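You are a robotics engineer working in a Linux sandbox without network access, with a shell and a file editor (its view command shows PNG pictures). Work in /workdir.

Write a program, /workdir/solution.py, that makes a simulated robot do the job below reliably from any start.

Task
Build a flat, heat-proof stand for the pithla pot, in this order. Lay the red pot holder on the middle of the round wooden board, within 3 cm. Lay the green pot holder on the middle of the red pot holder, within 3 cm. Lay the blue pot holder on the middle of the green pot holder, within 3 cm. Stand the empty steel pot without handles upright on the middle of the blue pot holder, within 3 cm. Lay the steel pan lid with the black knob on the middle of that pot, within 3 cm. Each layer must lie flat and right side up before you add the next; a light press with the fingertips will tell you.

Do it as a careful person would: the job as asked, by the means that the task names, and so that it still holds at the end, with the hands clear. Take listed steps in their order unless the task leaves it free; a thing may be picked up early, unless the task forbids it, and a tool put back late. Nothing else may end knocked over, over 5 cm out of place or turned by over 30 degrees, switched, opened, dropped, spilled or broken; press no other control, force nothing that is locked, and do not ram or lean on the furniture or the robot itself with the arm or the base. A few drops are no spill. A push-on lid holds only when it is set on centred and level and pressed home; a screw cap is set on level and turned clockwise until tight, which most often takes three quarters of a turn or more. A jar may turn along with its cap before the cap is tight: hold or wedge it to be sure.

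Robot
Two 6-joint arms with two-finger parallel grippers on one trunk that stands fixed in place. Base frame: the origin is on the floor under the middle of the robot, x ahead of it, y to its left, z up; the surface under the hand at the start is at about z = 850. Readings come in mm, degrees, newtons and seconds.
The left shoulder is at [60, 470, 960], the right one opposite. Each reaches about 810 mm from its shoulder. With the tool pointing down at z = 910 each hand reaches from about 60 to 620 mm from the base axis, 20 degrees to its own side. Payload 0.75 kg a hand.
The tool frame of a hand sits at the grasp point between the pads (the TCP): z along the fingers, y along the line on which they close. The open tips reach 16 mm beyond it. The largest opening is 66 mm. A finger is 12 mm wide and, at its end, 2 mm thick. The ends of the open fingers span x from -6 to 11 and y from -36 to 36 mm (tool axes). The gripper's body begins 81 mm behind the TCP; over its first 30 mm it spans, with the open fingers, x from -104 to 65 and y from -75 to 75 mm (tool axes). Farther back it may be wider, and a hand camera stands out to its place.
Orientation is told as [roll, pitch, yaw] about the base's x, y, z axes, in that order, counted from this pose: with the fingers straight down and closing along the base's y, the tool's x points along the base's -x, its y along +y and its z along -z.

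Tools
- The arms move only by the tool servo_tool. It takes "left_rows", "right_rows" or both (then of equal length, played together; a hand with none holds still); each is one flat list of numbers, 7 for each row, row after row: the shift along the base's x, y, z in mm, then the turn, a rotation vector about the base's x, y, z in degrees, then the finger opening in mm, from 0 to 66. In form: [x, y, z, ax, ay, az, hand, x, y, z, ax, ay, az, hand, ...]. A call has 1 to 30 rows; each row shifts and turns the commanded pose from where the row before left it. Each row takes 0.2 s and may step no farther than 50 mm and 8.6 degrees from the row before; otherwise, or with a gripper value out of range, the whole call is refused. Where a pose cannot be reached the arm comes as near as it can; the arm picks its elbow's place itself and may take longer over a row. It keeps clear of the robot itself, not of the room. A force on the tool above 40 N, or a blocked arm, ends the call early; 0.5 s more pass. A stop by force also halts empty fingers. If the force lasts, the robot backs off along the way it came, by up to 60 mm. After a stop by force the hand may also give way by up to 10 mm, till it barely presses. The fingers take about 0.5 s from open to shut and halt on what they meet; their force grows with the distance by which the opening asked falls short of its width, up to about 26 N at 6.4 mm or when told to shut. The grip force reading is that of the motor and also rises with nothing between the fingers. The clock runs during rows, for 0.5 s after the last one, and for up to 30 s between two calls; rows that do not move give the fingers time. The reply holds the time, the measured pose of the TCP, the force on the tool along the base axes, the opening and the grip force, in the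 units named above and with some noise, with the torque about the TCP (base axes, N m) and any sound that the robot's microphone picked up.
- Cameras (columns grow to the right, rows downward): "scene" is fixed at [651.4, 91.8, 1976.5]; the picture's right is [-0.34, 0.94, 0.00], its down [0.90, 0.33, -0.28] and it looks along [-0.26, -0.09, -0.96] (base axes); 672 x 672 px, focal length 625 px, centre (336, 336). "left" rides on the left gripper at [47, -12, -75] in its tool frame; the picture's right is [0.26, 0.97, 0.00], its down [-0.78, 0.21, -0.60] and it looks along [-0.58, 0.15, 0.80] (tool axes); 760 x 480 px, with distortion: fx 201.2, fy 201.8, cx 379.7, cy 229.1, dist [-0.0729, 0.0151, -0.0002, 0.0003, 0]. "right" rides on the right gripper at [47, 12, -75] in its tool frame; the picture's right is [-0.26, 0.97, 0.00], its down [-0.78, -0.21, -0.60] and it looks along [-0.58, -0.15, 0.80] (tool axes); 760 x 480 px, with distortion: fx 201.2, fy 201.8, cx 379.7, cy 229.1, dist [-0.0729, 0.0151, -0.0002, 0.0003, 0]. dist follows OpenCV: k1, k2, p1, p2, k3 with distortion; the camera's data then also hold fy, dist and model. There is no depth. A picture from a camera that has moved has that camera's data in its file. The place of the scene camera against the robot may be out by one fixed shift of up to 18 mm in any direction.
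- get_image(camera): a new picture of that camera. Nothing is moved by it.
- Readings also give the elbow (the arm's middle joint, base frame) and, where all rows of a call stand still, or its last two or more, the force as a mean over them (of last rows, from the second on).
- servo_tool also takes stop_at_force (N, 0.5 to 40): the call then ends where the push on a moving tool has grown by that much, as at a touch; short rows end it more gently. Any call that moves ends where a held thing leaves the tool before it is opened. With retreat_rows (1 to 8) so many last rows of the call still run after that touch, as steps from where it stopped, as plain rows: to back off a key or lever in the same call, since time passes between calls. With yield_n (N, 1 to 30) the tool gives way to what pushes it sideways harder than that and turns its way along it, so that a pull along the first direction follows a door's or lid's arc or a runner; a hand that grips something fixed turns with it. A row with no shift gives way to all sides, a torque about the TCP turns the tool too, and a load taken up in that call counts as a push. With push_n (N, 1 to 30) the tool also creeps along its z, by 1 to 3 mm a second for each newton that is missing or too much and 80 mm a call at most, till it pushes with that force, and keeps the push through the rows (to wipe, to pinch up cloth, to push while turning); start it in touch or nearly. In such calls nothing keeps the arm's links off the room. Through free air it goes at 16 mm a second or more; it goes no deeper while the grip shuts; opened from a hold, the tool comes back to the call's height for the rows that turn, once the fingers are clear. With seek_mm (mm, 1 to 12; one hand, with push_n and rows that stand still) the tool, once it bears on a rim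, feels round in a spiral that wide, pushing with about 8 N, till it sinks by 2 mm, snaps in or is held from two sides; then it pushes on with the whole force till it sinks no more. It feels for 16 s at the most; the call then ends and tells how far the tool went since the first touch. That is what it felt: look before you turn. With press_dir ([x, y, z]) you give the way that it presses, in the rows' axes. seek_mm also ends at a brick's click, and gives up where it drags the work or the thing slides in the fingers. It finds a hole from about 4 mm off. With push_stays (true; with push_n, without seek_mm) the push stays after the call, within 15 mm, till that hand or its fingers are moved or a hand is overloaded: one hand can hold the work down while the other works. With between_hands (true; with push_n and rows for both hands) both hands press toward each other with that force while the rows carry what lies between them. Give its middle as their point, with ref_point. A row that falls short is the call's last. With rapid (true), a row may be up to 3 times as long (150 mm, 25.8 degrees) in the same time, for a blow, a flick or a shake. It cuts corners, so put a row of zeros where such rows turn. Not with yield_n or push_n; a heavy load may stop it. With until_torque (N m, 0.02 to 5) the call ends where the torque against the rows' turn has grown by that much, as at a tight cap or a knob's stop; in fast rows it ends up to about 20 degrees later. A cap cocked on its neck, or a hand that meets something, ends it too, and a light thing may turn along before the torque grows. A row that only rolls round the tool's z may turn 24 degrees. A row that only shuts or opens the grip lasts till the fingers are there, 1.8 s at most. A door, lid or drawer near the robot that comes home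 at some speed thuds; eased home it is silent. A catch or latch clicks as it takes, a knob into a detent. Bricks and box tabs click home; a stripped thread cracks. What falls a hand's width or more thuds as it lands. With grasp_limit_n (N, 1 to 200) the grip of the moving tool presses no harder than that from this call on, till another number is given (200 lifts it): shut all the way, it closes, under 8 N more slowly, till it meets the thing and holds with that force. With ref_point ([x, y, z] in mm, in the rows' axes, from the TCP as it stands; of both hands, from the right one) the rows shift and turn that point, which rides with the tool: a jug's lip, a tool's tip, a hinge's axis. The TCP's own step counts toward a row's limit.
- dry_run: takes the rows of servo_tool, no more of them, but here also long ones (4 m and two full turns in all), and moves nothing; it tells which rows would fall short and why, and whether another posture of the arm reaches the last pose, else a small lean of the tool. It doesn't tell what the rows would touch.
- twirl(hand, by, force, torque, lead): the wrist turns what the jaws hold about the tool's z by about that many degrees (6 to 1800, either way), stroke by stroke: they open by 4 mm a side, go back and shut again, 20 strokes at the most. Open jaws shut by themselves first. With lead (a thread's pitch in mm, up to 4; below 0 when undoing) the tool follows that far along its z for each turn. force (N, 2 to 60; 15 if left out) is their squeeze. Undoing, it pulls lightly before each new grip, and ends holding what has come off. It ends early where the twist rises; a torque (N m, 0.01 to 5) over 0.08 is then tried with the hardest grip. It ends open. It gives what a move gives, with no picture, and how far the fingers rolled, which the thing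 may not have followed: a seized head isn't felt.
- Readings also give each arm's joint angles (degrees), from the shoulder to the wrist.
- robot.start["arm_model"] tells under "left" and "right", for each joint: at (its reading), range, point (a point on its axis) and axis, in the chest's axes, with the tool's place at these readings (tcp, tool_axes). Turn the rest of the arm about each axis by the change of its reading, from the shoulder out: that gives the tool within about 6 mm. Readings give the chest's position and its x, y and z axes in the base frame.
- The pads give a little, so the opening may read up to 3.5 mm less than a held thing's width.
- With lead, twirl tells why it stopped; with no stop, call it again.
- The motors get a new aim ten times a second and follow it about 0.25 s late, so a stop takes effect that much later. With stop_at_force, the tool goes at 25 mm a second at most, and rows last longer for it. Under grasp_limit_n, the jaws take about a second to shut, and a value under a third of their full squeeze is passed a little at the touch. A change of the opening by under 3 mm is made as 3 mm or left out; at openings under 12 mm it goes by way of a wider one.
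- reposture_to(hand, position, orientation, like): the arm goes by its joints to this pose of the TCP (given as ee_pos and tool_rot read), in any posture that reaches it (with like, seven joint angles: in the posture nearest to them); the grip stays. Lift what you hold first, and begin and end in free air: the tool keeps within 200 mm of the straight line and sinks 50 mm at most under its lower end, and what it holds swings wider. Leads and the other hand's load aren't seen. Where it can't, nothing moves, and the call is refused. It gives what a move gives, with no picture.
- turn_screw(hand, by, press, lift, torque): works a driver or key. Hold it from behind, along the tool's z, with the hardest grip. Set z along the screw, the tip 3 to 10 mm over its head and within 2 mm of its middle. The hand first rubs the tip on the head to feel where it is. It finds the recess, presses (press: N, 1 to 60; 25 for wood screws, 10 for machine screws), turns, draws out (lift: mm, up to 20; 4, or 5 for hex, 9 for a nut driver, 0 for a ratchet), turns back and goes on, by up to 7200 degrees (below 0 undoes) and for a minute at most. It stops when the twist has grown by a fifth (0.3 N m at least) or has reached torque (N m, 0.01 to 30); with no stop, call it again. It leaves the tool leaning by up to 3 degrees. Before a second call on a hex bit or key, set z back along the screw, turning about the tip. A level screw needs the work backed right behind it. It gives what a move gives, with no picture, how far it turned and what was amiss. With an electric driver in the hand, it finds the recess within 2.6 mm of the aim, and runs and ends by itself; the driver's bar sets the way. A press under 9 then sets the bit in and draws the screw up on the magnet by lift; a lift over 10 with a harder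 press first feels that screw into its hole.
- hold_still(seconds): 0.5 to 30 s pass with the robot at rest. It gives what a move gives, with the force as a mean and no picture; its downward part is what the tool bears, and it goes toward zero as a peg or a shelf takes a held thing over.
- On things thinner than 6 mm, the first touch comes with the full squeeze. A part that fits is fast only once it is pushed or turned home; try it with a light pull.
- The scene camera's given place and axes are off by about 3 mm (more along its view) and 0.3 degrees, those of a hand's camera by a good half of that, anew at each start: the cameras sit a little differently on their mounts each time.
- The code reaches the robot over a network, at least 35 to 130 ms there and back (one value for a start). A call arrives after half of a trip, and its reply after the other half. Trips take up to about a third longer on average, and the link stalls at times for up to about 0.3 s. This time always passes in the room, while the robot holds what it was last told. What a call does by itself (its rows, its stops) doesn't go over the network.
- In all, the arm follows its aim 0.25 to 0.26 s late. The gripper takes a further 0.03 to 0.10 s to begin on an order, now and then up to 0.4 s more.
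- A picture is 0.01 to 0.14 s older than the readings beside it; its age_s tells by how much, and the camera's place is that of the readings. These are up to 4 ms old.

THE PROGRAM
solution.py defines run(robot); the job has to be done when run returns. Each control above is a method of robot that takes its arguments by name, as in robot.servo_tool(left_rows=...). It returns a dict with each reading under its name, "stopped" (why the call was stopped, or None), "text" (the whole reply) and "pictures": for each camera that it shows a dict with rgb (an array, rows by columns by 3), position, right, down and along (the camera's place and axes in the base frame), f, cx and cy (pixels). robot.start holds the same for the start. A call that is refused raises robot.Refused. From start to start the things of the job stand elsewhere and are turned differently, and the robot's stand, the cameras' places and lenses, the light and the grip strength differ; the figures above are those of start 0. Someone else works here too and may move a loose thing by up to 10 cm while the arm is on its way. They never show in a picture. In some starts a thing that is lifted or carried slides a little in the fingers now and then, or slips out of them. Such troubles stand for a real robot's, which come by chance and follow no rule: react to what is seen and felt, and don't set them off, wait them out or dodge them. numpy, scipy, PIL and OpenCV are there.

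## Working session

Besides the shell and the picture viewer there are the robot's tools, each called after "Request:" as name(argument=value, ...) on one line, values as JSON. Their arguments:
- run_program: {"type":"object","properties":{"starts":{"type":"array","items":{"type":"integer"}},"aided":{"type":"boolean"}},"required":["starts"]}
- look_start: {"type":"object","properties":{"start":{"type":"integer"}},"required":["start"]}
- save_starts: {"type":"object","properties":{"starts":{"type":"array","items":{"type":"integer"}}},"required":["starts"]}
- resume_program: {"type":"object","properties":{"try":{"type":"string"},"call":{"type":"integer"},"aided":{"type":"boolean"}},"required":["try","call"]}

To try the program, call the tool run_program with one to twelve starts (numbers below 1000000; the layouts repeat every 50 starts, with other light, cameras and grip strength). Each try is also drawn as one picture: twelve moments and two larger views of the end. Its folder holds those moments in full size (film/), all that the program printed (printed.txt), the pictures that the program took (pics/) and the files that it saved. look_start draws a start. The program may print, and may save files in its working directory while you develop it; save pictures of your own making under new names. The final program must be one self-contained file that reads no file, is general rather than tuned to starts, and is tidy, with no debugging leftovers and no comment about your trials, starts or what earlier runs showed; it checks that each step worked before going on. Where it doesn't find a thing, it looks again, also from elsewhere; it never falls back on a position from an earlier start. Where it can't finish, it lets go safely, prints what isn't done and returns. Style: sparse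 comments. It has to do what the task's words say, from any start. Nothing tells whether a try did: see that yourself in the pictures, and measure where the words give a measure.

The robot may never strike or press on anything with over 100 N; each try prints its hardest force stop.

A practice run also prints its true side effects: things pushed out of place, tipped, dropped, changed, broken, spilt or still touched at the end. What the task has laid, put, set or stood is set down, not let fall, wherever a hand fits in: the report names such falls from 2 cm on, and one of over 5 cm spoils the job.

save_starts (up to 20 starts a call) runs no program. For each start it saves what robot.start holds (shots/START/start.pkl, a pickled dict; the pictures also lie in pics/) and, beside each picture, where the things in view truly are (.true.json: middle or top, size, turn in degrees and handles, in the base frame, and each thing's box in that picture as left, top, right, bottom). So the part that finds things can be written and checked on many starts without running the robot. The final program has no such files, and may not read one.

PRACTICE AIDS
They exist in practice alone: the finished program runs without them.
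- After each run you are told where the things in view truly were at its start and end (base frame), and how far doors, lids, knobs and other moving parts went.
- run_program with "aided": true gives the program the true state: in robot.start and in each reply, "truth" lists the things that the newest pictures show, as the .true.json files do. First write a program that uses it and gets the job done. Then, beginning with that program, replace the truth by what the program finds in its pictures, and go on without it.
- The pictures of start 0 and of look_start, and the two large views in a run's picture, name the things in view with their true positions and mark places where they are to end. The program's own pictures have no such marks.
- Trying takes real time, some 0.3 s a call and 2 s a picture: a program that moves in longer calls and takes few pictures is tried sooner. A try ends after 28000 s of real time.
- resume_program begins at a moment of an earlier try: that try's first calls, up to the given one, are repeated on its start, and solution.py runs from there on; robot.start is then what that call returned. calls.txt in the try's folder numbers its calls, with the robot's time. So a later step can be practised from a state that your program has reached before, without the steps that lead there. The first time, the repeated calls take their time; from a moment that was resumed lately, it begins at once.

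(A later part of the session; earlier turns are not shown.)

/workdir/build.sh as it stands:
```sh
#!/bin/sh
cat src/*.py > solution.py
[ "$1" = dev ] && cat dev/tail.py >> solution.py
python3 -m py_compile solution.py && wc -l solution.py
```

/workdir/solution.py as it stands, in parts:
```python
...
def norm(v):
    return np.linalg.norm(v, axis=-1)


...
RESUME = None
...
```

Request:
run_program(starts=[97,108,109,114,112,101,130,124], aided=true)

```text
start 97: the program ran to its end; ended at 517 s after 474 calls; force stops 0; side effects: none; picture: runs/027_start97/film.png
truly, at the start (base frame, mm): pot holder middle [357.0, 423.0, 856.0], turned -84.0 degrees; round rolling board middle [420.0, 170.0, 861.0], turned -90.0 degrees; pot holder middle [395.0, -71.0, 856.0], turned -179.0 degrees; pot holder middle [410.0, -299.0, 856.0], turned 87.0 degrees; small steel pot middle [630.0, -127.0, 894.0], turned -171.0 degrees; steel pan lid middle [640.0, 390.0, 870.0], turned -90.0 degrees; chopped green chilli bowl middle [390.0, -540.0, 868.0], turned -90.0 degrees
truly, at the end (base frame, mm): pot holder middle [419.0, 176.0, 878.0], turned -46.0 degrees; round rolling board middle [420.0, 170.0, 861.0], turned -90.0 degrees; pot holder middle [410.0, 170.0, 888.0], turned 93.0 degrees; pot holder middle [415.0, 165.0, 899.0], turned 122.0 degrees; small steel pot middle [415.0, 172.0, 947.0], turned -171.0 degrees; steel pan lid middle [414.0, 172.0, 1011.0], turned -91.0 degrees; chopped green chilli bowl middle [390.0, -540.0, 868.0], turned -90.0 degrees
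truly, parts that move: top brown cabinet drawer slides from 0 (shut) to 575 (open) mm: 0 at the start, 0 to 0 on the way, 0 at the end; second brown cabinet drawer slides from 0 (shut) to 575 (open) mm: 0 at the start, 0 to 0 on the way, 0 at the end
[21] choose red p left cost 1 lean 0 camx -1.0 stack [414.8 171.6 878. ]
Trying again: the red pot holder is not where it was
[29] choose red p left cost 10 lean 0 camx -1.0 stack [414.9 171.6 878. ]
[92] choose green right cost 15 lean 0 camx -1.0 relay [400. -60. 856.]
[138] choose green left cost 6 lean 0 camx -1.0 stack [422.  175.6 888.5]
[205] choose blue  right cost 13 lean 0 camx -1.0 relay [400. -80. 856.]
[247] choose blue  left cost 7 lean 15 camx -1.0 stack [421.7 179.7 899. ]
[310] choose steel right cost 16 lean 20 camx 0.5 relay [460. -40. 938.]
[350] choose steel left cost 6 lean 20 camx 0.9 stack [419.  175.9 991.5]
[420] choose pan l left cost 3 lean 20 camx -0.9 stack [414.3 176.7 992.5]
Done: each layer lies flat on the middle of the one below.

start 108: the program ran to its end; ended at 396 s after 375 calls; force stops 0; side effects: none; picture: runs/027_start108/film.png
truly, at the start (base frame, mm): pot holder middle [388.0, 393.0, 856.0], turned 99.0 degrees; round rolling board middle [420.0, 120.0, 861.0], turned -90.0 degrees; pot holder middle [395.0, -176.0, 856.0], turned 0.0 degrees; pot holder middle [368.0, -408.0, 856.0], turned 3.0 degrees; small steel pot middle [646.0, -166.0, 894.0], turned -60.0 degrees; steel pan lid middle [640.0, 340.0, 870.0], turned -90.0 degrees
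truly, at the end (base frame, mm): pot holder middle [414.0, 120.0, 878.0], turned 105.0 degrees; round rolling board middle [420.0, 120.0, 861.0], turned -90.0 degrees; pot holder middle [415.0, 124.0, 888.0], turned 46.0 degrees; pot holder middle [419.0, 114.0, 899.0], turned 152.0 degrees; small steel pot middle [415.0, 113.0, 947.0], turned -43.0 degrees; steel pan lid middle [412.0, 116.0, 1011.0], turned -121.0 degrees
truly, parts that move: top brown cabinet drawer slides from 0 (shut) to 575 (open) mm: 0 at the start, 0 to 0 on the way, 0 at the end; second brown cabinet drawer slides from 0 (shut) to 575 (open) mm: 0 at the start, 0 to 0 on the way, 0 at the end
[20] choose red p left cost 1 lean 0 camx -1.0 stack [421.8 116.7 878. ]
[81] choose green right cost 13 lean 15 camx 1.0 stack [420.  121.2 888.5]
Trying again: the green pot holder is not where it was
[88] choose green right cost 16 lean 0 camx -1.0 relay [ 380. -140.  856.]
[131] choose green left cost 9 lean 15 camx 1.0 stack [421.2 112.4 888.5]
[190] choose blue  right cost 12 lean 15 camx 1.0 stack [418.5 119.9 899. ]
[257] choose steel right cost 22 lean 30 camx 0.7 stack [417.3 117.8 991.5]
[314] choose pan l left cost 4 lean 20 camx -0.9 stack [413.8 107.2 992.5]
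Done: each layer lies flat on the middle of the one below.

start 109: the program ran to its end; ended at 529 s after 489 calls; force stops 0; side effects: none; picture: runs/027_start109/film.png
truly, at the start (base frame, mm): pot holder middle [346.0, 357.0, 856.0], turned 2.0 degrees; round rolling board middle [420.0, 120.0, 861.0], turned -90.0 degrees; pot holder middle [363.0, -110.0, 856.0], turned -92.0 degrees; pot holder middle [371.0, -328.0, 856.0], turned 95.0 degrees; small steel pot middle [665.0, -120.0, 894.0], turned 94.0 degrees; steel pan lid middle [640.0, 340.0, 870.0], turned -90.0 degrees
truly, at the end (base frame, mm): pot holder middle [414.0, 130.0, 878.0], turned 0.0 degrees; round rolling board middle [420.0, 120.0, 861.0], turned -90.0 degrees; pot holder middle [414.0, 126.0, 888.0], turned 28.0 degrees; pot holder middle [415.0, 118.0, 899.0], turned 74.0 degrees; small steel pot middle [415.0, 117.0, 947.0], turned 101.0 degrees; steel pan lid middle [411.0, 117.0, 1011.0], turned -99.0 degrees
truly, parts that move: top brown cabinet drawer slides from 0 (shut) to 575 (open) mm: 0 at the start, 0 to 0 on the way, 0 at the end; second brown cabinet drawer slides from 0 (shut) to 575 (open) mm: 0 at the start, 0 to 0 on the way, 0 at the end; pot cupboard drawer slides from 0 (shut) to 575 (open) mm: 0 at the start, 0 to 0 on the way, 0 at the end
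[21] choose red p left cost 1 lean 0 camx -1.0 stack [413.2 118.7 878. ]
[77] choose green right cost 16 lean 0 camx -1.0 relay [ 360. -120.  856.]
[121] choose green left cost 7 lean 15 camx 1.0 stack [411.4 121.  888.5]
Trying again: the left arm was stopped: stopped in row 3 (left hand): the held thing left the tool; the commanded pose is now the measured one
[145] choose green left cost 12 lean 30 camx 0.9 stack [411.4 121.  888.5]
[211] choose blue  right cost 14 lean 0 camx 1.0 relay [ 360. -120.  856.]
[257] choose blue  left cost 8 lean 15 camx -1.0 stack [413.5 123.4 899. ]
[326] choose steel right cost 23 lean 30 camx 0.5 relay [ 380. -100.  938.]
[374] choose steel left cost 6 lean 20 camx 0.9 stack [409.8 123.5 991.5]
[437] choose pan l left cost 3 lean 20 camx -0.9 stack [406.7 119.9 992.5]
Done: each layer lies flat on the middle of the one below.

start 114: the program ran to its end; ended at 405 s after 410 calls; force stops 0; side effects: none; picture: runs/027_start114/film.png
truly, at the start (base frame, mm): pot holder middle [379.0, 368.0, 856.0], turned -98.0 degrees; round rolling board middle [420.0, 120.0, 861.0], turned -90.0 degrees; pot holder middle [400.0, -138.0, 856.0], turned -168.0 degrees; pot holder middle [390.0, -380.0, 856.0], turned -180.0 degrees; small steel pot middle [617.0, -186.0, 894.0], turned -5.0 degrees; steel pan lid middle [640.0, 340.0, 870.0], turned -90.0 degrees
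truly, at the end (base frame, mm): pot holder middle [419.0, 125.0, 878.0], turned -30.0 degrees; round rolling board middle [418.0, 121.0, 861.0], turned -89.0 degrees; pot holder middle [414.0, 114.0, 888.0], turned 165.0 degrees; pot holder middle [418.0, 115.0, 899.0], turned 134.0 degrees; small steel pot middle [424.0, 124.0, 947.0], turned 72.0 degrees; steel pan lid middle [426.0, 126.0, 1011.0], turned -89.0 degrees
truly, parts that move: top brown cabinet drawer slides from 0 (shut) to 575 (open) mm: 0 at the start, 0 to 0 on the way, 0 at the end; second brown cabinet drawer slides from 0 (shut) to 575 (open) mm: 0 at the start, 0 to 0 on the way, 0 at the end; pot cupboard drawer slides from 0 (shut) to 575 (open) mm: 0 at the start, 0 to 0 on the way, 0 at the end; big burner knob turns from 0 (shut) to 170 (open) degrees: 0 at the start, 0 to 0 on the way, 0 at the end
[19] choose red p left cost 1 lean 0 camx -1.0 stack [424.3 112.2 878. ]
Trying again: the left arm was stopped: stopped in row 4 (left hand): the held thing left the tool; the commanded pose is now the measured one
[41] choose red p left cost 6 lean 15 camx -1.0 stack [424.3 112.2 878. ]
[105] choose green right cost 13 lean 30 camx -0.9 stack [426.4 122.9 888.5]
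[180] choose blue  right cost 12 lean 30 camx 0.9 stack [427.7 121.6 899. ]
[246] choose steel right cost 33 lean 12 camx 0.5 relay [ 400. -100.  938.]
[292] choose steel left cost 18 lean 20 camx 0.9 stack [428.2 117.8 991.5]
[361] choose pan l left cost 5 lean 35 camx -0.8 stack [432.4 120.9 992.5]
Done: each layer lies flat on the middle of the one below.

start 112: the program ran to its end; ended at 508 s after 490 calls; force stops 0; side effects: none; picture: runs/027_start112/film.png
truly, at the start (base frame, mm): pot holder middle [314.0, 480.0, 856.0], turned -103.0 degrees; round rolling board middle [370.0, 120.0, 861.0], turned -90.0 degrees; pot holder middle [350.0, -120.0, 856.0], turned -90.0 degrees; pot holder middle [403.0, -422.0, 856.0], turned 94.0 degrees; small steel pot middle [571.0, -163.0, 894.0], turned -156.0 degrees; steel pan lid middle [590.0, 340.0, 870.0], turned -90.0 degrees; chopped coriander bowl middle [655.0, -340.0, 868.0], turned -90.0 degrees
truly, at the end (base frame, mm): pot holder middle [345.0, 210.0, 878.0], turned -107.0 degrees; round rolling board middle [343.0, 207.0, 861.0], turned -89.0 degrees; pot holder middle [332.0, 215.0, 888.0], turned 89.0 degrees; pot holder middle [335.0, 219.0, 899.0], turned 58.0 degrees; small steel pot middle [341.0, 213.0, 947.0], turned -153.0 degrees; steel pan lid middle [339.0, 216.0, 1011.0], turned -91.0 degrees
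truly, parts that move: top brown cabinet drawer slides from 0 (shut) to 575 (open) mm: 0 at the start, 0 to 0 on the way, 0 at the end; second brown cabinet drawer slides from 0 (shut) to 575 (open) mm: 0 at the start, 0 to 0 on the way, 0 at the end
[22] choose red p left cost 0 lean 0 camx -1.0 stack [342.3 207.6 878. ]
[87] choose green right cost 13 lean 0 camx -1.0 relay [360. -40. 856.]
[133] choose green left cost 3 lean 0 camx -1.0 stack [350.1 214.8 888.5]
Trying again: the left arm was stopped: stopped in row 7 (left hand): the held thing left the tool; the commanded pose is now the measured one
[161] choose green left cost 2 lean 0 camx -1.0 stack [350.3 215.5 888.5]
[225] choose blue  right cost 9 lean 0 camx 1.0 relay [360. -40. 856.]
[270] choose blue  left cost 3 lean 0 camx 1.0 stack [347.3 208.1 899. ]
[333] choose steel right cost 7 lean 12 camx 0.5 relay [400. -20. 938.]
[376] choose steel left cost 1 lean 12 camx 0.9 stack [345.4 217.8 991.5]
[435] choose pan l left cost 3 lean 20 camx -0.9 stack [347.2 216.  992.5]
Done: each layer lies flat on the middle of the one below.

start 101: the program ran to its end; ended at 546 s after 500 calls; force stops 2, the hardest at 40 N; side effects: none; picture: runs/027_start101/film.png
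truly, at the start (base frame, mm): pot holder middle [318.0, 433.0, 856.0], turned -165.0 degrees; round rolling board middle [370.0, 170.0, 861.0], turned -90.0 degrees; pot holder middle [376.0, -73.0, 856.0], turned 170.0 degrees; pot holder middle [360.0, -352.0, 856.0], turned -1.0 degrees; small steel pot middle [602.0, -148.0, 894.0], turned -83.0 degrees; steel pan lid middle [590.0, 390.0, 870.0], turned -90.0 degrees; top brown cabinet drawer middle [521.0, 200.0, 728.0], slid to 0.0 (shut 0.0, open 575.0)
truly, at the end (base frame, mm): pot holder middle [424.0, 148.0, 878.0], turned 137.0 degrees; round rolling board middle [434.0, 155.0, 861.0], turned -88.0 degrees; pot holder middle [425.0, 150.0, 888.0], turned 107.0 degrees; pot holder middle [429.0, 155.0, 899.0], turned 47.0 degrees; small steel pot middle [430.0, 150.0, 947.0], turned -63.0 degrees; steel pan lid middle [431.0, 152.0, 1011.0], turned -91.0 degrees; chopped green chilli bowl middle [340.0, -540.0, 868.0], turned -90.0 degrees
truly, parts that move: top brown cabinet drawer slides from 0 (shut) to 575 (open) mm: 0 at the start, 0 to 0 on the way, 0 at the end; second brown cabinet drawer slides from 0 (shut) to 575 (open) mm: 0 at the start, 0 to 0 on the way, 0 at the end
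[20] choose red p left cost 1 lean 0 camx -1.0 stack [440.7 155.2 878. ]
[79] choose green right cost 11 lean 0 camx 1.0 relay [360. -80. 856.]
[122] choose green left cost 5 lean 0 camx -1.0 stack [442.9 154.  888.5]
[179] choose blue  right cost 10 lean 0 camx -1.0 relay [360. -80. 856.]
[232] choose blue  left cost 4 lean 0 camx 1.0 stack [442.2 149.5 899. ]
[295] choose steel right cost 12 lean 12 camx 0.5 relay [380. -60. 938.]
[341] choose steel left cost 3 lean 12 camx 0.9 stack [434.2 148.  991.5]
Trying again: the steel pot has slid in the fingers
Trying again: the left arm was stopped: stopped in row 7 (left hand): the force on the tool passed its limit at 40 N (the readings are from after the stop); the commanded pose is now the measured one
Trying again: the left arm was stopped: stopped in row 4 (left hand): the force on the tool passed its limit at 40 N (the readings are from after the stop); the commanded pose is now the measured one
[381] choose steel left cost 4 lean 20 camx 1.0 stack [434.7 148.5 991.5]
[443] choose pan l left cost 3 lean 20 camx -0.7 stack [434.9 145.9 992.5]
Done: each layer lies flat on the middle of the one below.

start 130: the program ran to its end; ended at 520 s after 510 calls; force stops 0; side effects: none; picture: runs/027_start130/film.png
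truly, at the start (base frame, mm): pot holder middle [333.0, 451.0, 856.0], turned -14.0 degrees; round rolling board middle [370.0, 170.0, 861.0], turned -90.0 degrees; pot holder middle [371.0, -90.0, 856.0], turned 93.0 degrees; pot holder middle [392.0, -360.0, 856.0], turned 175.0 degrees; small steel pot middle [605.0, -115.0, 894.0], turned -122.0 degrees; steel pan lid middle [590.0, 390.0, 870.0], turned -90.0 degrees; top brown cabinet drawer middle [521.0, 200.0, 728.0], slid to 0.0 (shut 0.0, open 575.0)
truly, at the end (base frame, mm): pot holder middle [375.0, 180.0, 878.0], turned -20.0 degrees; round rolling board middle [370.0, 170.0, 861.0], turned -90.0 degrees; pot holder middle [381.0, 175.0, 889.0], turned 24.0 degrees; pot holder middle [382.0, 171.0, 899.0], turned 0.0 degrees; small steel pot middle [377.0, 166.0, 947.0], turned -130.0 degrees; steel pan lid middle [372.0, 167.0, 1011.0], turned -107.0 degrees; chopped green chilli bowl middle [340.0, -540.0, 868.0], turned -90.0 degrees
truly, parts that move: top brown cabinet drawer slides from 0 (shut) to 575 (open) mm: 0 at the start, 0 to 0 on the way, 0 at the end; second brown cabinet drawer slides from 0 (shut) to 575 (open) mm: 0 at the start, 0 to 0 on the way, 0 at the end
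[19] choose red p left cost 1 lean 0 camx 1.0 stack [363.7 164.9 878. ]
[88] choose green right cost 11 lean 0 camx -1.0 relay [360. -80. 856.]
Trying again: the right arm was stopped: stopped in row 4 (right hand): the held thing left the tool; the commanded pose is now the measured one
[111] choose green right cost 12 lean 0 camx 1.0 relay [360. -80. 856.]
[152] choose green left cost 3 lean 0 camx 1.0 stack [367.3 164.9 888.5]
[216] choose blue  right cost 16 lean 15 camx -1.0 relay [360. -80. 856.]
[261] choose blue  left cost 4 lean 0 camx 1.0 stack [368.5 166.8 899. ]
[328] choose steel right cost 11 lean 20 camx 0.5 relay [400. -40. 938.]
[379] choose steel left cost 3 lean 12 camx 0.7 stack [375.3 170.2 991.5]
[447] choose pan l left cost 2 lean 20 camx -0.7 stack [372.6 165.8 992.5]
Done: each layer lies flat on the middle of the one below.

start 124: the program ran to its end; ended at 355 s after 336 calls; force stops 0; side effects: none; picture: runs/027_start124/film.png
truly, at the start (base frame, mm): pot holder middle [332.0, 446.0, 856.0], turned 161.0 degrees; round rolling board middle [370.0, 120.0, 861.0], turned -90.0 degrees; pot holder middle [315.0, -154.0, 856.0], turned 178.0 degrees; pot holder middle [323.0, -435.0, 856.0], turned -89.0 degrees; small steel pot middle [570.0, -182.0, 894.0], turned -99.0 degrees; steel pan lid middle [590.0, 340.0, 870.0], turned -90.0 degrees
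truly, at the end (base frame, mm): pot holder middle [363.0, 120.0, 878.0], turned 133.0 degrees; round rolling board middle [370.0, 120.0, 861.0], turned -90.0 degrees; pot holder middle [368.0, 121.0, 888.0], turned 161.0 degrees; pot holder middle [368.0, 125.0, 899.0], turned 131.0 degrees; small steel pot middle [368.0, 122.0, 947.0], turned -86.0 degrees; steel pan lid middle [368.0, 125.0, 1011.0], turned -90.0 degrees
truly, parts that move: top brown cabinet drawer slides from 0 (shut) to 575 (open) mm: 0 at the start, 0 to 0 on the way, 0 at the end; second brown cabinet drawer slides from 0 (shut) to 575 (open) mm: 0 at the start, 0 to 0 on the way, 0 at the end
[21] choose red p left cost 1 lean 0 camx -1.0 stack [373.3 121.6 878. ]
[88] choose green right cost 8 lean 15 camx 1.0 stack [372.5 123.9 888.5]
[150] choose blue  right cost 10 lean 15 camx -1.0 stack [376.8 125.1 899. ]
[219] choose steel right cost 11 lean 30 camx 0.7 stack [369.7 127.4 991.5]
[281] choose pan l left cost 2 lean 20 camx -0.8 stack [368.3 119.8 992.5]
Done: each layer lies flat on the middle of the one below.
```

```bash
cd /workdir && n=$(grep -n "has slid" runs/027_start101/log.txt | head -1 | cut -d: -f1); sed -n "$((n-9)),$((n+75))p" runs/027_start101/log.txt | grep -v "^MEASURE_HOLD\|=> measure_hold" | sed 's/ (the readings.*//; s/stopped in row//' | cut -c1-165
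```

```text
  [359] PIC 72 left truth [377.0, -42.0, 991.0] yaw -78.0 tilt 0 z [947.0, 1036.0]
  [360] l p [ 353.5   74.4 1026.9] lead [ 1.7  2.7 18.7] [-3.2 -2.7  0. ] op 6.1 f [ 15.  -20.    4.3] [536.3  84.   97.5] 
  [361] PIC 73 left truth [389.0, 15.0, 1002.0] yaw -79.0 tilt 1 z [957.0, 1048.0]
  [362] l p [ 365.9  121.  1033.5] lead [ 2.2  2.7 13.8] [-2.6 -3.1  0.1] op 14.2 f [ 13.1 -15.5   4.7] [515.4  82.3 102.9] 
  [363] PIC 74 left truth [395.0, 78.0, 960.0] yaw -74.0 tilt 25 z [878.0, 1043.0]
TROUBLE measure_hold the steel pot has slid in the fingers
TROUBLE carry the steel pot has slid in the fingers
TROUBLE lay the steel pot has slid in the fingers
RECOVER
CARRY
  [364] l p [ 314.4   40.6 1086.3] lead [ 2.9 -1.7 -4.2] [-1.1 -1.6  0.1] op 5.6 f [ 0.7 -2.5  4.6] [568.   94.8  91.3] 
  [365] PIC 75 left truth [339.0, 7.0, 1002.0] yaw -75.0 tilt 34 z [911.0, 1092.0]
SET_DOWN
  [366] l p [325.8  18.  999.9] lead [0. 0. 0.] [0. 0. 0.] op 5.6 f [-2.3  4.2 -3.3] [548.6  81.7  91.2]  7 (left hand): the force on the tool passed its limit at 40
TROUBLE set_down the left arm was stopped:  7 (left hand): the force on the tool passed its limit at 40 N
TROUBLE recover the left arm was stopped:  7 (left hand): the force on the tool passed its limit at 40 N
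RECOVER
CARRY
  [367] l p [ 324.8   17.6 1032.7] lead [ 2.5 -1.9 -5.1] [-0.2  0.   0.2] op 5.4 f [-8.7 13.  -5.5] [568.4  90.9  91.2] 
  [368] PIC 76 left truth [348.0, -12.0, 946.0] yaw -75.0 tilt 36 z [854.0, 1039.0]
SET_DOWN
  [369] l p [ 328.2   11.9 1001. ] lead [0. 0. 0.] [0. 0. 0.] op 5.6 f [-8.7 15.2 -8.2] [558.3  84.7  91.2]  4 (left hand): the force on the tool passed its limit at
TROUBLE set_down the left arm was stopped:  4 (left hand): the force on the tool passed its limit at 40 N
TROUBLE recover the left arm was stopped:  4 (left hand): the force on the tool passed its limit at 40 N
RECOVER
CARRY
  [370] l p [ 326.    15.8 1035.3] lead [ 1.3 -0.1 -7.7] [0.6 0.5 0.2] op 5.1 f [-1.   1.3  1.3] [568.6  90.3  91.2] 
  [371] PIC 77 left truth [350.0, -10.0, 947.0] yaw -74.0 tilt 39 z [854.0, 1039.0]
SET_DOWN
  [372] l p [334.5   2.7 946.5] lead [  1.3   0.7 -13.6] [1.2 0.8 0.3] op 9.8 f [ 0.5 -1.5  7.8] [546.3  75.8  91.5] 
  [373] l p [334.3   3.1 943.3] lead [  1.5   0.7 -13.4] [1.1 0.8 0.3] op 9.6 f [ 2.6 -5.  12.2] [545.1  75.4  91.5] 
  [374] l p [334.6   2.7 943.1] lead [  1.3   1.3 -16.2] [1.3 0.9 0.3] op 9.6 f [  5.7 -10.8  17.2] [544.9  75.1  91.5] 
  [375] l p [334.8   2.5 942.5] lead [  1.1   1.5 -18.6] [1.6 1.  0.3] op 9.6 f [ 5.4 -9.5 17.4] [543.9  74.5  91.5] 
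  [376] l p [334.1   4.  942.7] lead [ 1.8 -0.  -8.3] [1.1 0.6 0.3] op 9.6 f [-11.   16.1  -3.4] [544.5  75.3  91.6] 
  [377] l p [334.1   4.2 942.7] lead [ 0.  -0.2  0. ] [-0.2 -0.1  0. ] op 9.6 f [  5.9 -10.9   4.8] [545.   75.6  91.6] 
LET_GO
  [378] l p [334.    4.1 942.7] lead [ 0.1 -0.1  0. ] [-0.2 -0.1  0. ] op 55.7 f [-0.1  0.4  0.7] [545.   75.6  91.6] 
  [379] l p [330.2  11.5 995.3] lead [-1.2  0.6 16.8] [-1.4 -0.9  0.1] op 55.7 f [ 1.2 -1.7 -8.4] [562.8  86.7  91.6] 
SURVEY
  [380] l p [ 121.3  246.  1079.4] lead [-1.3  4.  -9.4] [-1.5  1.5  0.3] op 55.7 f [  4.1 -12.    3.9] [397.1  94.9  -0.8] 
  [381] PIC 78 scene truth [378.0, -55.0, 894.0] yaw -71.0 tilt 0 z [850.0, 938.0]
  => survey rou[436.7 151.2 861. ]0 red[441.4 156.5 878. ]-135 gre[443.7 154.9 888.5]-166 blu[438.8 144.6 899. ]137 ste[382.7 -60.2 938. ]3 pan[594.  388.5 851. ]0 o
LAY steel pot
CHOOSE steel pot
  => choose steel left cost 4 lean 20 camx 1.0 stack [434.7 148.5 991.5]
TAKE steel pot
  [382] l p [ 347.4   32.5 1012.5] lead [ 2.2 -0.7 -8. ] [ 0.3 -0.1  0. ] op 55.7 f [-7.8  9.3 -1.4] [516.2  66.5 108.9] 
SIGHT steel pot
  [383] PIC 79 left truth [378.0, -55.0, 894.0] yaw -71.0 tilt 0 z [850.0, 938.0]
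  => sight bias [ 6.5 -6.1  2.8] twist [ 0.7 -0.1 -0.3]
  [384] l p [349.5  27.9 978. ] lead [ -0.9  -0.5 -12.4] [0.9 0.6 0.1] op 55.7 f [ 2.4 -1.4  5.2] [503.6  60.1 109.6] 
SIGHT steel pot
  [385] PIC 80 left truth [378.0, -55.0, 894.0] yaw -71.0 tilt 0 z [850.0, 938.0]
  => sight bias [ 6.3 -5.9  2.8] twist [ 0.8 -0.2 -0.3]
  [386] l p [349.3  21.1 953.9] lead [ -1.4  -0.4 -12.5] [1.1 0.5 0.2] op 55.7 f [ 2.5 -1.6  6.2] [502.2  57.8 109.6] 
SIGHT steel pot
  [387] PIC 81 left truth [378.0, -55.0, 894.0] yaw -71.0 tilt 0 z [850.0, 938.0]
  => sight bias [ 6.  -5.4  2.4] twist [ 0.9 -0.2 -0.3]
  [388] l p [351.4  13.6 930.8] lead [ -1.2  -1.2 -11.7] [1.2 0.5 0.3] op 55.7 f [ 1.1 -1.   6.6] [501.7  55.1 109.7] 
  [389] l p [351.1  13.5 929.3] lead [ -0.9  -1.1 -10.2] [1.1 0.4 0.3] op 7.7 f [-2.4  5.6  3.1] [501.5  55.  109.7] 
  [390] l p [349.1  15.5 944.9] lead [ 1.1 -3.1  9.2] [-0.6 -1.   0.3] op 7.7 f [-4.7  7.8 -8.3] [511.8  60.7 108.9] 
  [391] l p [352.1  12.4 952. ] lead [ 0.1 -2.  21.5] [-2.  -1.6  0. ] op 7.7 f [  1.8  -0.3 -11. ] [515.5  61.2 108.2] 
  [392] l p [351.3  11.8 965.7] lead [-0.1 -0.3 20.1] [-2.  -1.6 -0.3] op 7.7 f [  8.8 -13.2  -4.5] [515.4  61.1 108.2] 
  [393] PIC 82 left truth [376.0, -58.0, 935.0] yaw -73.0 tilt 4 z [884.0, 985.0]
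  [394] PIC 83 scene truth [376.0, -58.0, 935.0] yaw -73.0 tilt 4 z [884.0, 986.0]
CARRY
  [395] l p [ 359.5   33.2 1023.7] lead [-3.3  4.3 16.3] [-1.2 -1.3  0. ] op 7.5 f [ 14.8 -19.9   2. ] [540.9  76.  107.8] 
  [396] PIC 84 left truth [384.0, -35.0, 988.0] yaw -72.0 tilt 0 z [943.0, 1033.0]
  [397] l p [ 366.9   87.8 1037.3] lead [-3.2  5.5 11.1] [-1.2 -1.3  0.4] op 7.5 f [ 14.3 -16.    1.9] [517.1  75.7 110.1] 
  [398] PIC 85 left truth [394.0, 22.0, 1000.0] yaw -69.0 tilt 1 z [954.0, 1046.0]
```

```bash
cd /workdir && ./build.sh && diff solution_026.py solution.py; awk 'length>120' solution.py | wc -l; grep -c "truth\|open(\|RESUME" solution.py
```

```text
1161 solution.py
759,764c759,765
<         """Poses on bare counter, and a cost for the narrowness of each."""
<         room = CELL * ndimage.distance_transform_edt(self.bare) * self.counter
<         step = 4 if isinstance(self.thing, Holder) else 8
<         spots = spun(CELLS[::step, ::step][self.counter[::step, ::step]] + self.thing.rise * Z, 15)
<         gaps = lookup(room, spots.points(self.thing.underside)).min(axis=1)
<         return spots[gaps > CELL], excess(-gaps[gaps > CELL], -25, 8)
---
>         """Poses on bare counter, and a cost for each that is narrow or from which the thing could topple off."""
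>         room, inland = (CELL * ndimage.distance_transform_edt(cells) for cells in (self.bare, self.counter))
>         spots = spun(CELLS[::4, ::4][self.counter[::4, ::4]] + self.thing.rise * Z, 15)
>         under = spots.points(self.thing.underside)
>         gaps, margins = lookup(room * self.counter, under).min(axis=1), lookup(inland, under).min(axis=1)
>         costs = excess(-gaps, -25, 8) + excess(-margins, -self.thing.height, 20)
>         return spots[gaps > CELL], costs[gaps > CELL]
0
0
```

Request:
run_program(starts=[202,207,212,217,222,227,232,237,242,247], aided=false)

```text
start 202: the program ran to its end; ended at 338 s after 327 calls; force stops 0; side effects: none; picture: runs/028_start202/film.png
truly, at the start (base frame, mm): pot holder middle [336.0, 391.0, 856.0], turned -11.0 degrees; round rolling board middle [370.0, 70.0, 861.0], turned -90.0 degrees; pot holder middle [325.0, -176.0, 856.0], turned -96.0 degrees; pot holder middle [312.0, -397.0, 856.0], turned -90.0 degrees; small steel pot middle [598.0, -125.0, 894.0], turned 175.0 degrees; steel pan lid middle [590.0, 290.0, 870.0], turned -90.0 degrees; top brown cabinet drawer middle [521.0, 100.0, 728.0], slid to 0.0 (shut 0.0, open 575.0)
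truly, at the end (base frame, mm): pot holder middle [359.0, 81.0, 878.0], turned 0.0 degrees; round rolling board middle [365.0, 72.0, 861.0], turned -88.0 degrees; pot holder middle [360.0, 71.0, 888.0], turned 149.0 degrees; pot holder middle [364.0, 68.0, 899.0], turned 180.0 degrees; small steel pot middle [362.0, 72.0, 947.0], turned -172.0 degrees; steel pan lid middle [360.0, 74.0, 1011.0], turned -91.0 degrees
truly, parts that move: top brown cabinet drawer slides from 0 (shut) to 575 (open) mm: 0 at the start, 0 to 0 on the way, 0 at the end; second brown cabinet drawer slides from 0 (shut) to 575 (open) mm: 0 at the start, 0 to 0 on the way, 0 at the end
Trying again: the blue pot holder is not where it was
Done: each layer lies flat on the middle of the one below.

start 207: the program ran to its end; ended at 395 s after 392 calls; force stops 0; side effects: none; picture: runs/028_start207/film.png
truly, at the start (base frame, mm): pot holder middle [319.0, 420.0, 856.0], turned -106.0 degrees; round rolling board middle [370.0, 120.0, 861.0], turned -90.0 degrees; pot holder middle [350.0, -120.0, 856.0], turned -90.0 degrees; pot holder middle [397.0, -379.0, 856.0], turned 89.0 degrees; small steel pot middle [626.0, -157.0, 894.0], turned 113.0 degrees; steel pan lid middle [590.0, 340.0, 870.0], turned -90.0 degrees; top brown cabinet drawer middle [521.0, 150.0, 728.0], slid to 0.0 (shut 0.0, open 575.0)
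truly, at the end (base frame, mm): pot holder middle [377.0, 126.0, 878.0], turned -57.0 degrees; round rolling board middle [370.0, 120.0, 861.0], turned -90.0 degrees; pot holder middle [369.0, 118.0, 888.0], turned 152.0 degrees; pot holder middle [370.0, 118.0, 899.0], turned -180.0 degrees; small steel pot middle [366.0, 114.0, 947.0], turned 132.0 degrees; steel pan lid middle [367.0, 116.0, 1011.0], turned -91.0 degrees; chopped green chilli bowl middle [340.0, -590.0, 868.0], turned -90.0 degrees
truly, parts that move: top brown cabinet drawer slides from 0 (shut) to 575 (open) mm: 0 at the start, 0 to 0 on the way, 0 at the end; second brown cabinet drawer slides from 0 (shut) to 575 (open) mm: 0 at the start, 0 to 0 on the way, 0 at the end; pot cupboard drawer slides from 0 (shut) to 575 (open) mm: 0 at the start, 0 to 0 on the way, 0 at the end
Done: each layer lies flat on the middle of the one below.

start 212: the program ran to its end; ended at 422 s after 426 calls; force stops 0; side effects: none; picture: runs/028_start212/film.png
truly, at the start (base frame, mm): pot holder middle [314.0, 480.0, 856.0], turned -103.0 degrees; round rolling board middle [370.0, 120.0, 861.0], turned -90.0 degrees; pot holder middle [350.0, -120.0, 856.0], turned -90.0 degrees; pot holder middle [403.0, -422.0, 856.0], turned 94.0 degrees; small steel pot middle [571.0, -163.0, 894.0], turned -156.0 degrees; steel pan lid middle [590.0, 340.0, 870.0], turned -90.0 degrees; chopped coriander bowl middle [655.0, -340.0, 868.0], turned -90.0 degrees
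truly, at the end (base frame, mm): pot holder middle [370.0, 132.0, 878.0], turned -59.0 degrees; round rolling board middle [368.0, 123.0, 861.0], turned -88.0 degrees; pot holder middle [366.0, 134.0, 888.0], turned 17.0 degrees; pot holder middle [367.0, 132.0, 899.0], turned 48.0 degrees; small steel pot middle [363.0, 121.0, 947.0], turned -138.0 degrees; steel pan lid middle [359.0, 124.0, 1011.0], turned -92.0 degrees
truly, parts that move: top brown cabinet drawer slides from 0 (shut) to 575 (open) mm: 0 at the start, 0 to 0 on the way, 0 at the end; second brown cabinet drawer slides from 0 (shut) to 575 (open) mm: 0 at the start, 0 to 0 on the way, 0 at the end
Done: each layer lies flat on the middle of the one below.

start 217: the program ran to its end; ended at 453 s after 446 calls; force stops 0; side effects: none; picture: runs/028_start217/film.png
truly, at the start (base frame, mm): pot holder middle [327.0, 367.0, 856.0], turned -13.0 degrees; round rolling board middle [370.0, 120.0, 861.0], turned -90.0 degrees; pot holder middle [350.0, -120.0, 856.0], turned -90.0 degrees; pot holder middle [335.0, -337.0, 856.0], turned -92.0 degrees; small steel pot middle [554.0, -198.0, 894.0], turned 1.0 degrees; steel pan lid middle [590.0, 340.0, 870.0], turned -90.0 degrees; top brown cabinet drawer middle [521.0, 150.0, 728.0], slid to 0.0 (shut 0.0, open 575.0); chopped coriander bowl middle [655.0, -340.0, 868.0], turned -90.0 degrees
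truly, at the end (base frame, mm): pot holder middle [367.0, 126.0, 878.0], turned -15.0 degrees; round rolling board middle [370.0, 120.0, 861.0], turned -90.0 degrees; pot holder middle [364.0, 114.0, 888.0], turned 148.0 degrees; pot holder middle [367.0, 113.0, 899.0], turned 179.0 degrees; small steel pot middle [364.0, 114.0, 947.0], turned 4.0 degrees; steel pan lid middle [359.0, 116.0, 1011.0], turned -90.0 degrees
truly, parts that move: top brown cabinet drawer slides from 0 (shut) to 575 (open) mm: 0 at the start, 0 to 0 on the way, 0 at the end
Done: each layer lies flat on the middle of the one below.

start 222: the program ran to its end; ended at 359 s after 347 calls; force stops 0; side effects: none; picture: runs/028_start222/film.png
truly, at the start (base frame, mm): pot holder middle [320.0, 353.0, 856.0], turned 97.0 degrees; round rolling board middle [370.0, 120.0, 861.0], turned -90.0 degrees; pot holder middle [382.0, -138.0, 856.0], turned 89.0 degrees; pot holder middle [374.0, -355.0, 856.0], turned 5.0 degrees; small steel pot middle [598.0, -130.0, 894.0], turned -164.0 degrees; steel pan lid middle [590.0, 340.0, 870.0], turned -90.0 degrees; top brown cabinet drawer middle [521.0, 150.0, 728.0], slid to 0.0 (shut 0.0, open 575.0)
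truly, at the end (base frame, mm): pot holder middle [365.0, 110.0, 878.0], turned 111.0 degrees; round rolling board middle [371.0, 116.0, 861.0], turned -88.0 degrees; pot holder middle [369.0, 107.0, 888.0], turned 152.0 degrees; pot holder middle [368.0, 105.0, 899.0], turned 178.0 degrees; small steel pot middle [362.0, 102.0, 947.0], turned -157.0 degrees; steel pan lid middle [362.0, 101.0, 1011.0], turned -93.0 degrees; chopped green chilli bowl middle [340.0, -590.0, 868.0], turned -90.0 degrees
truly, parts that move: top brown cabinet drawer slides from 0 (shut) to 575 (open) mm: 0 at the start, 0 to 0 on the way, 0 at the end; second brown cabinet drawer slides from 0 (shut) to 575 (open) mm: 0 at the start, 0 to 0 on the way, 0 at the end
Done: each layer lies flat on the middle of the one below.

start 227: the program ran to its end; ended at 381 s after 346 calls; force stops 0; side effects: none; picture: runs/028_start227/film.png
truly, at the start (base frame, mm): pot holder middle [317.0, 311.0, 856.0], turned 93.0 degrees; round rolling board middle [370.0, 70.0, 861.0], turned -90.0 degrees; pot holder middle [373.0, -178.0, 856.0], turned -97.0 degrees; pot holder middle [314.0, -425.0, 856.0], turned -179.0 degrees; small steel pot middle [592.0, -179.0, 894.0], turned -94.0 degrees; steel pan lid middle [590.0, 290.0, 870.0], turned -90.0 degrees; top brown cabinet drawer middle [521.0, 100.0, 728.0], slid to 0.0 (shut 0.0, open 575.0); chopped coriander bowl middle [655.0, -390.0, 868.0], turned -90.0 degrees
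truly, at the end (base frame, mm): pot holder middle [363.0, 72.0, 878.0], turned 90.0 degrees; round rolling board middle [370.0, 70.0, 861.0], turned -90.0 degrees; pot holder middle [367.0, 62.0, 888.0], turned 150.0 degrees; pot holder middle [373.0, 58.0, 898.0], turned 180.0 degrees; small steel pot middle [367.0, 60.0, 947.0], turned -88.0 degrees; steel pan lid middle [366.0, 62.0, 1011.0], turned -90.0 degrees
truly, parts that move: top brown cabinet drawer slides from 0 (shut) to 575 (open) mm: 0 at the start, 0 to 0 on the way, 0 at the end
Trying again: the blue pot holder has been moved
Done: each layer lies flat on the middle of the one below.

start 232: the program ran to its end; ended at 381 s after 386 calls; force stops 0; side effects: none; picture: runs/028_start232/film.png
truly, at the start (base frame, mm): pot holder middle [353.0, 362.0, 856.0], turned 179.0 degrees; round rolling board middle [370.0, 70.0, 861.0], turned -90.0 degrees; pot holder middle [320.0, -179.0, 856.0], turned -176.0 degrees; pot holder middle [304.0, -406.0, 856.0], turned 94.0 degrees; small steel pot middle [631.0, -188.0, 894.0], turned -86.0 degrees; steel pan lid middle [590.0, 290.0, 870.0], turned -90.0 degrees; top brown cabinet drawer middle [521.0, 100.0, 728.0], slid to 0.0 (shut 0.0, open 575.0)
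truly, at the end (base frame, mm): pot holder middle [356.0, 71.0, 878.0], turned 100.0 degrees; round rolling board middle [370.0, 70.0, 861.0], turned -90.0 degrees; pot holder middle [356.0, 65.0, 888.0], turned 143.0 degrees; pot holder middle [361.0, 66.0, 899.0], turned 178.0 degrees; small steel pot middle [358.0, 65.0, 947.0], turned -61.0 degrees; steel pan lid middle [360.0, 68.0, 1011.0], turned -91.0 degrees
truly, parts that move: top brown cabinet drawer slides from 0 (shut) to 575 (open) mm: 0 at the start, 0 to 0 on the way, 0 at the end; pot cupboard drawer slides from 0 (shut) to 575 (open) mm: 0 at the start, 0 to 0 on the way, 0 at the end
Done: each layer lies flat on the middle of the one below.

start 237: the program ran to its end; ended at 511 s after 481 calls; force stops 0; side effects: none; picture: runs/028_start237/film.png
truly, at the start (base frame, mm): pot holder middle [328.0, 413.0, 856.0], turned 105.0 degrees; round rolling board middle [331.0, 112.0, 861.0], turned 94.0 degrees; pot holder middle [336.0, -127.0, 856.0], turned -93.0 degrees; pot holder middle [311.0, -352.0, 856.0], turned -88.0 degrees; small steel pot middle [577.0, -28.0, 894.0], turned -119.0 degrees; steel pan lid middle [590.0, 340.0, 870.0], turned -90.0 degrees; top brown cabinet drawer middle [521.0, 150.0, 728.0], slid to 0.0 (shut 0.0, open 575.0)
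truly, at the end (base frame, mm): pot holder middle [318.0, 109.0, 878.0], turned 107.0 degrees; round rolling board middle [331.0, 112.0, 861.0], turned 94.0 degrees; pot holder middle [329.0, 101.0, 888.0], turned -175.0 degrees; pot holder middle [322.0, 109.0, 899.0], turned 125.0 degrees; small steel pot middle [328.0, 112.0, 947.0], turned -109.0 degrees; steel pan lid middle [329.0, 115.0, 1011.0], turned -94.0 degrees
truly, parts that move: top brown cabinet drawer slides from 0 (shut) to 575 (open) mm: 0 at the start, 0 to 0 on the way, 0 at the end
Trying again: the left arm was stopped: stopped in row 4 (left hand): the held thing left the tool; the commanded pose is now the measured one
Trying again: the right arm was stopped: stopped in row 4 (right hand): the held thing left the tool; the commanded pose is now the measured one
Trying again: the left arm was stopped: stopped in row 3 (left hand): the held thing left the tool; the commanded pose is now the measured one
Done: each layer lies flat on the middle of the one below.

start 242: the program ran to its end; ended at 442 s after 428 calls; force stops 0; side effects: none; picture: runs/028_start242/film.png
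truly, at the start (base frame, mm): pot holder middle [318.0, 410.0, 856.0], turned -101.0 degrees; round rolling board middle [370.0, 120.0, 861.0], turned -90.0 degrees; pot holder middle [350.0, -120.0, 856.0], turned -90.0 degrees; pot holder middle [317.0, -373.0, 856.0], turned 95.0 degrees; small steel pot middle [628.0, -186.0, 894.0], turned -90.0 degrees; steel pan lid middle [590.0, 340.0, 870.0], turned -90.0 degrees; top brown cabinet drawer middle [521.0, 150.0, 728.0], slid to 0.0 (shut 0.0, open 575.0)
truly, at the end (base frame, mm): pot holder middle [419.0, 107.0, 878.0], turned -30.0 degrees; round rolling board middle [411.0, 99.0, 861.0], turned -87.0 degrees; pot holder middle [417.0, 107.0, 888.0], turned 8.0 degrees; pot holder middle [413.0, 102.0, 899.0], turned 41.0 degrees; small steel pot middle [410.0, 89.0, 947.0], turned -73.0 degrees; steel pan lid middle [401.0, 89.0, 1010.0], turned -88.0 degrees; chopped green chilli bowl middle [340.0, -590.0, 868.0], turned -90.0 degrees
truly, parts that move: top brown cabinet drawer slides from 0 (shut) to 575 (open) mm: 0 at the start, 0 to 0 on the way, 0 at the end; second brown cabinet drawer slides from 0 (shut) to 575 (open) mm: 0 at the start, 0 to 0 on the way, 0 at the end; pot cupboard drawer slides from 0 (shut) to 575 (open) mm: 0 at the start, 0 to 0 on the way, 0 at the end
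Done: each layer lies flat on the middle of the one below.

start 247: the program ran to its end; ended at 414 s after 397 calls; force stops 0; side effects: none; picture: runs/028_start247/film.png
truly, at the start (base frame, mm): pot holder middle [357.0, 423.0, 856.0], turned -84.0 degrees; round rolling board middle [420.0, 170.0, 861.0], turned -90.0 degrees; pot holder middle [395.0, -71.0, 856.0], turned -179.0 degrees; pot holder middle [410.0, -299.0, 856.0], turned 87.0 degrees; small steel pot middle [630.0, -127.0, 894.0], turned -171.0 degrees; steel pan lid middle [640.0, 390.0, 870.0], turned -90.0 degrees; top brown cabinet drawer middle [571.0, 200.0, 728.0], slid to 0.0 (shut 0.0, open 575.0)
truly, at the end (base frame, mm): pot holder middle [422.0, 166.0, 878.0], turned -45.0 degrees; round rolling board middle [420.0, 170.0, 861.0], turned -90.0 degrees; pot holder middle [417.0, 154.0, 888.0], turned 154.0 degrees; pot holder middle [419.0, 162.0, 899.0], turned 76.0 degrees; small steel pot middle [427.0, 159.0, 947.0], turned -128.0 degrees; steel pan lid middle [426.0, 161.0, 1011.0], turned -90.0 degrees
truly, parts that move: top brown cabinet drawer slides from 0 (shut) to 575 (open) mm: 0 at the start, 0 to 0 on the way, 0 at the end; second brown cabinet drawer slides from 0 (shut) to 575 (open) mm: 0 at the start, 0 to 0 on the way, 0 at the end
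Done: each layer lies flat on the middle of the one below.
```

```bash
cd /workdir && cat src/*.py | cmp - solution.py && echo "solution.py is the tested build" && python3 - <<'EOF'
import numpy as np
E={202:[(365,72),(359,81),(360,71),(364,68),(362,72),(360,74)],207:[(370,120),(377,126),(369,118),(370,118),(366,114),(367,116)],
212:[(368,123),(370,132),(366,134),(367,132),(363,121),(359,124)],217:[(370,120),(367,126),(364,114),(367,113),(364,114),(359,116)],
222:[(371,116),(365,110),(369,107),(368,105),(362,102),(362,101)],227:[(370,70),(363,72),(367,62),(373,58),(367,60),(366,62)],
232:[(370,70),(356,71),(356,65),(361,66),(358,65),(360,68)],237:[(331,112),(318,109),(329,101),(322,109),(328,112),(329,115)],
242:[(411,99),(419,107),(417,107),(413,102),(410,89),(401,89)],247:[(420,170),(422,166),(417,154),(419,162),(427,159),(426,161)]}
print({s:round(np.linalg.norm(np.diff(p,axis=0),axis=1).max()) for s,p in E.items()})
EOF
```

```text
solution.py is the tested build
{202: 11, 207: 11, 212: 12, 217: 12, 222: 8, 227: 11, 232: 14, 237: 14, 242: 13, 247: 13}
```

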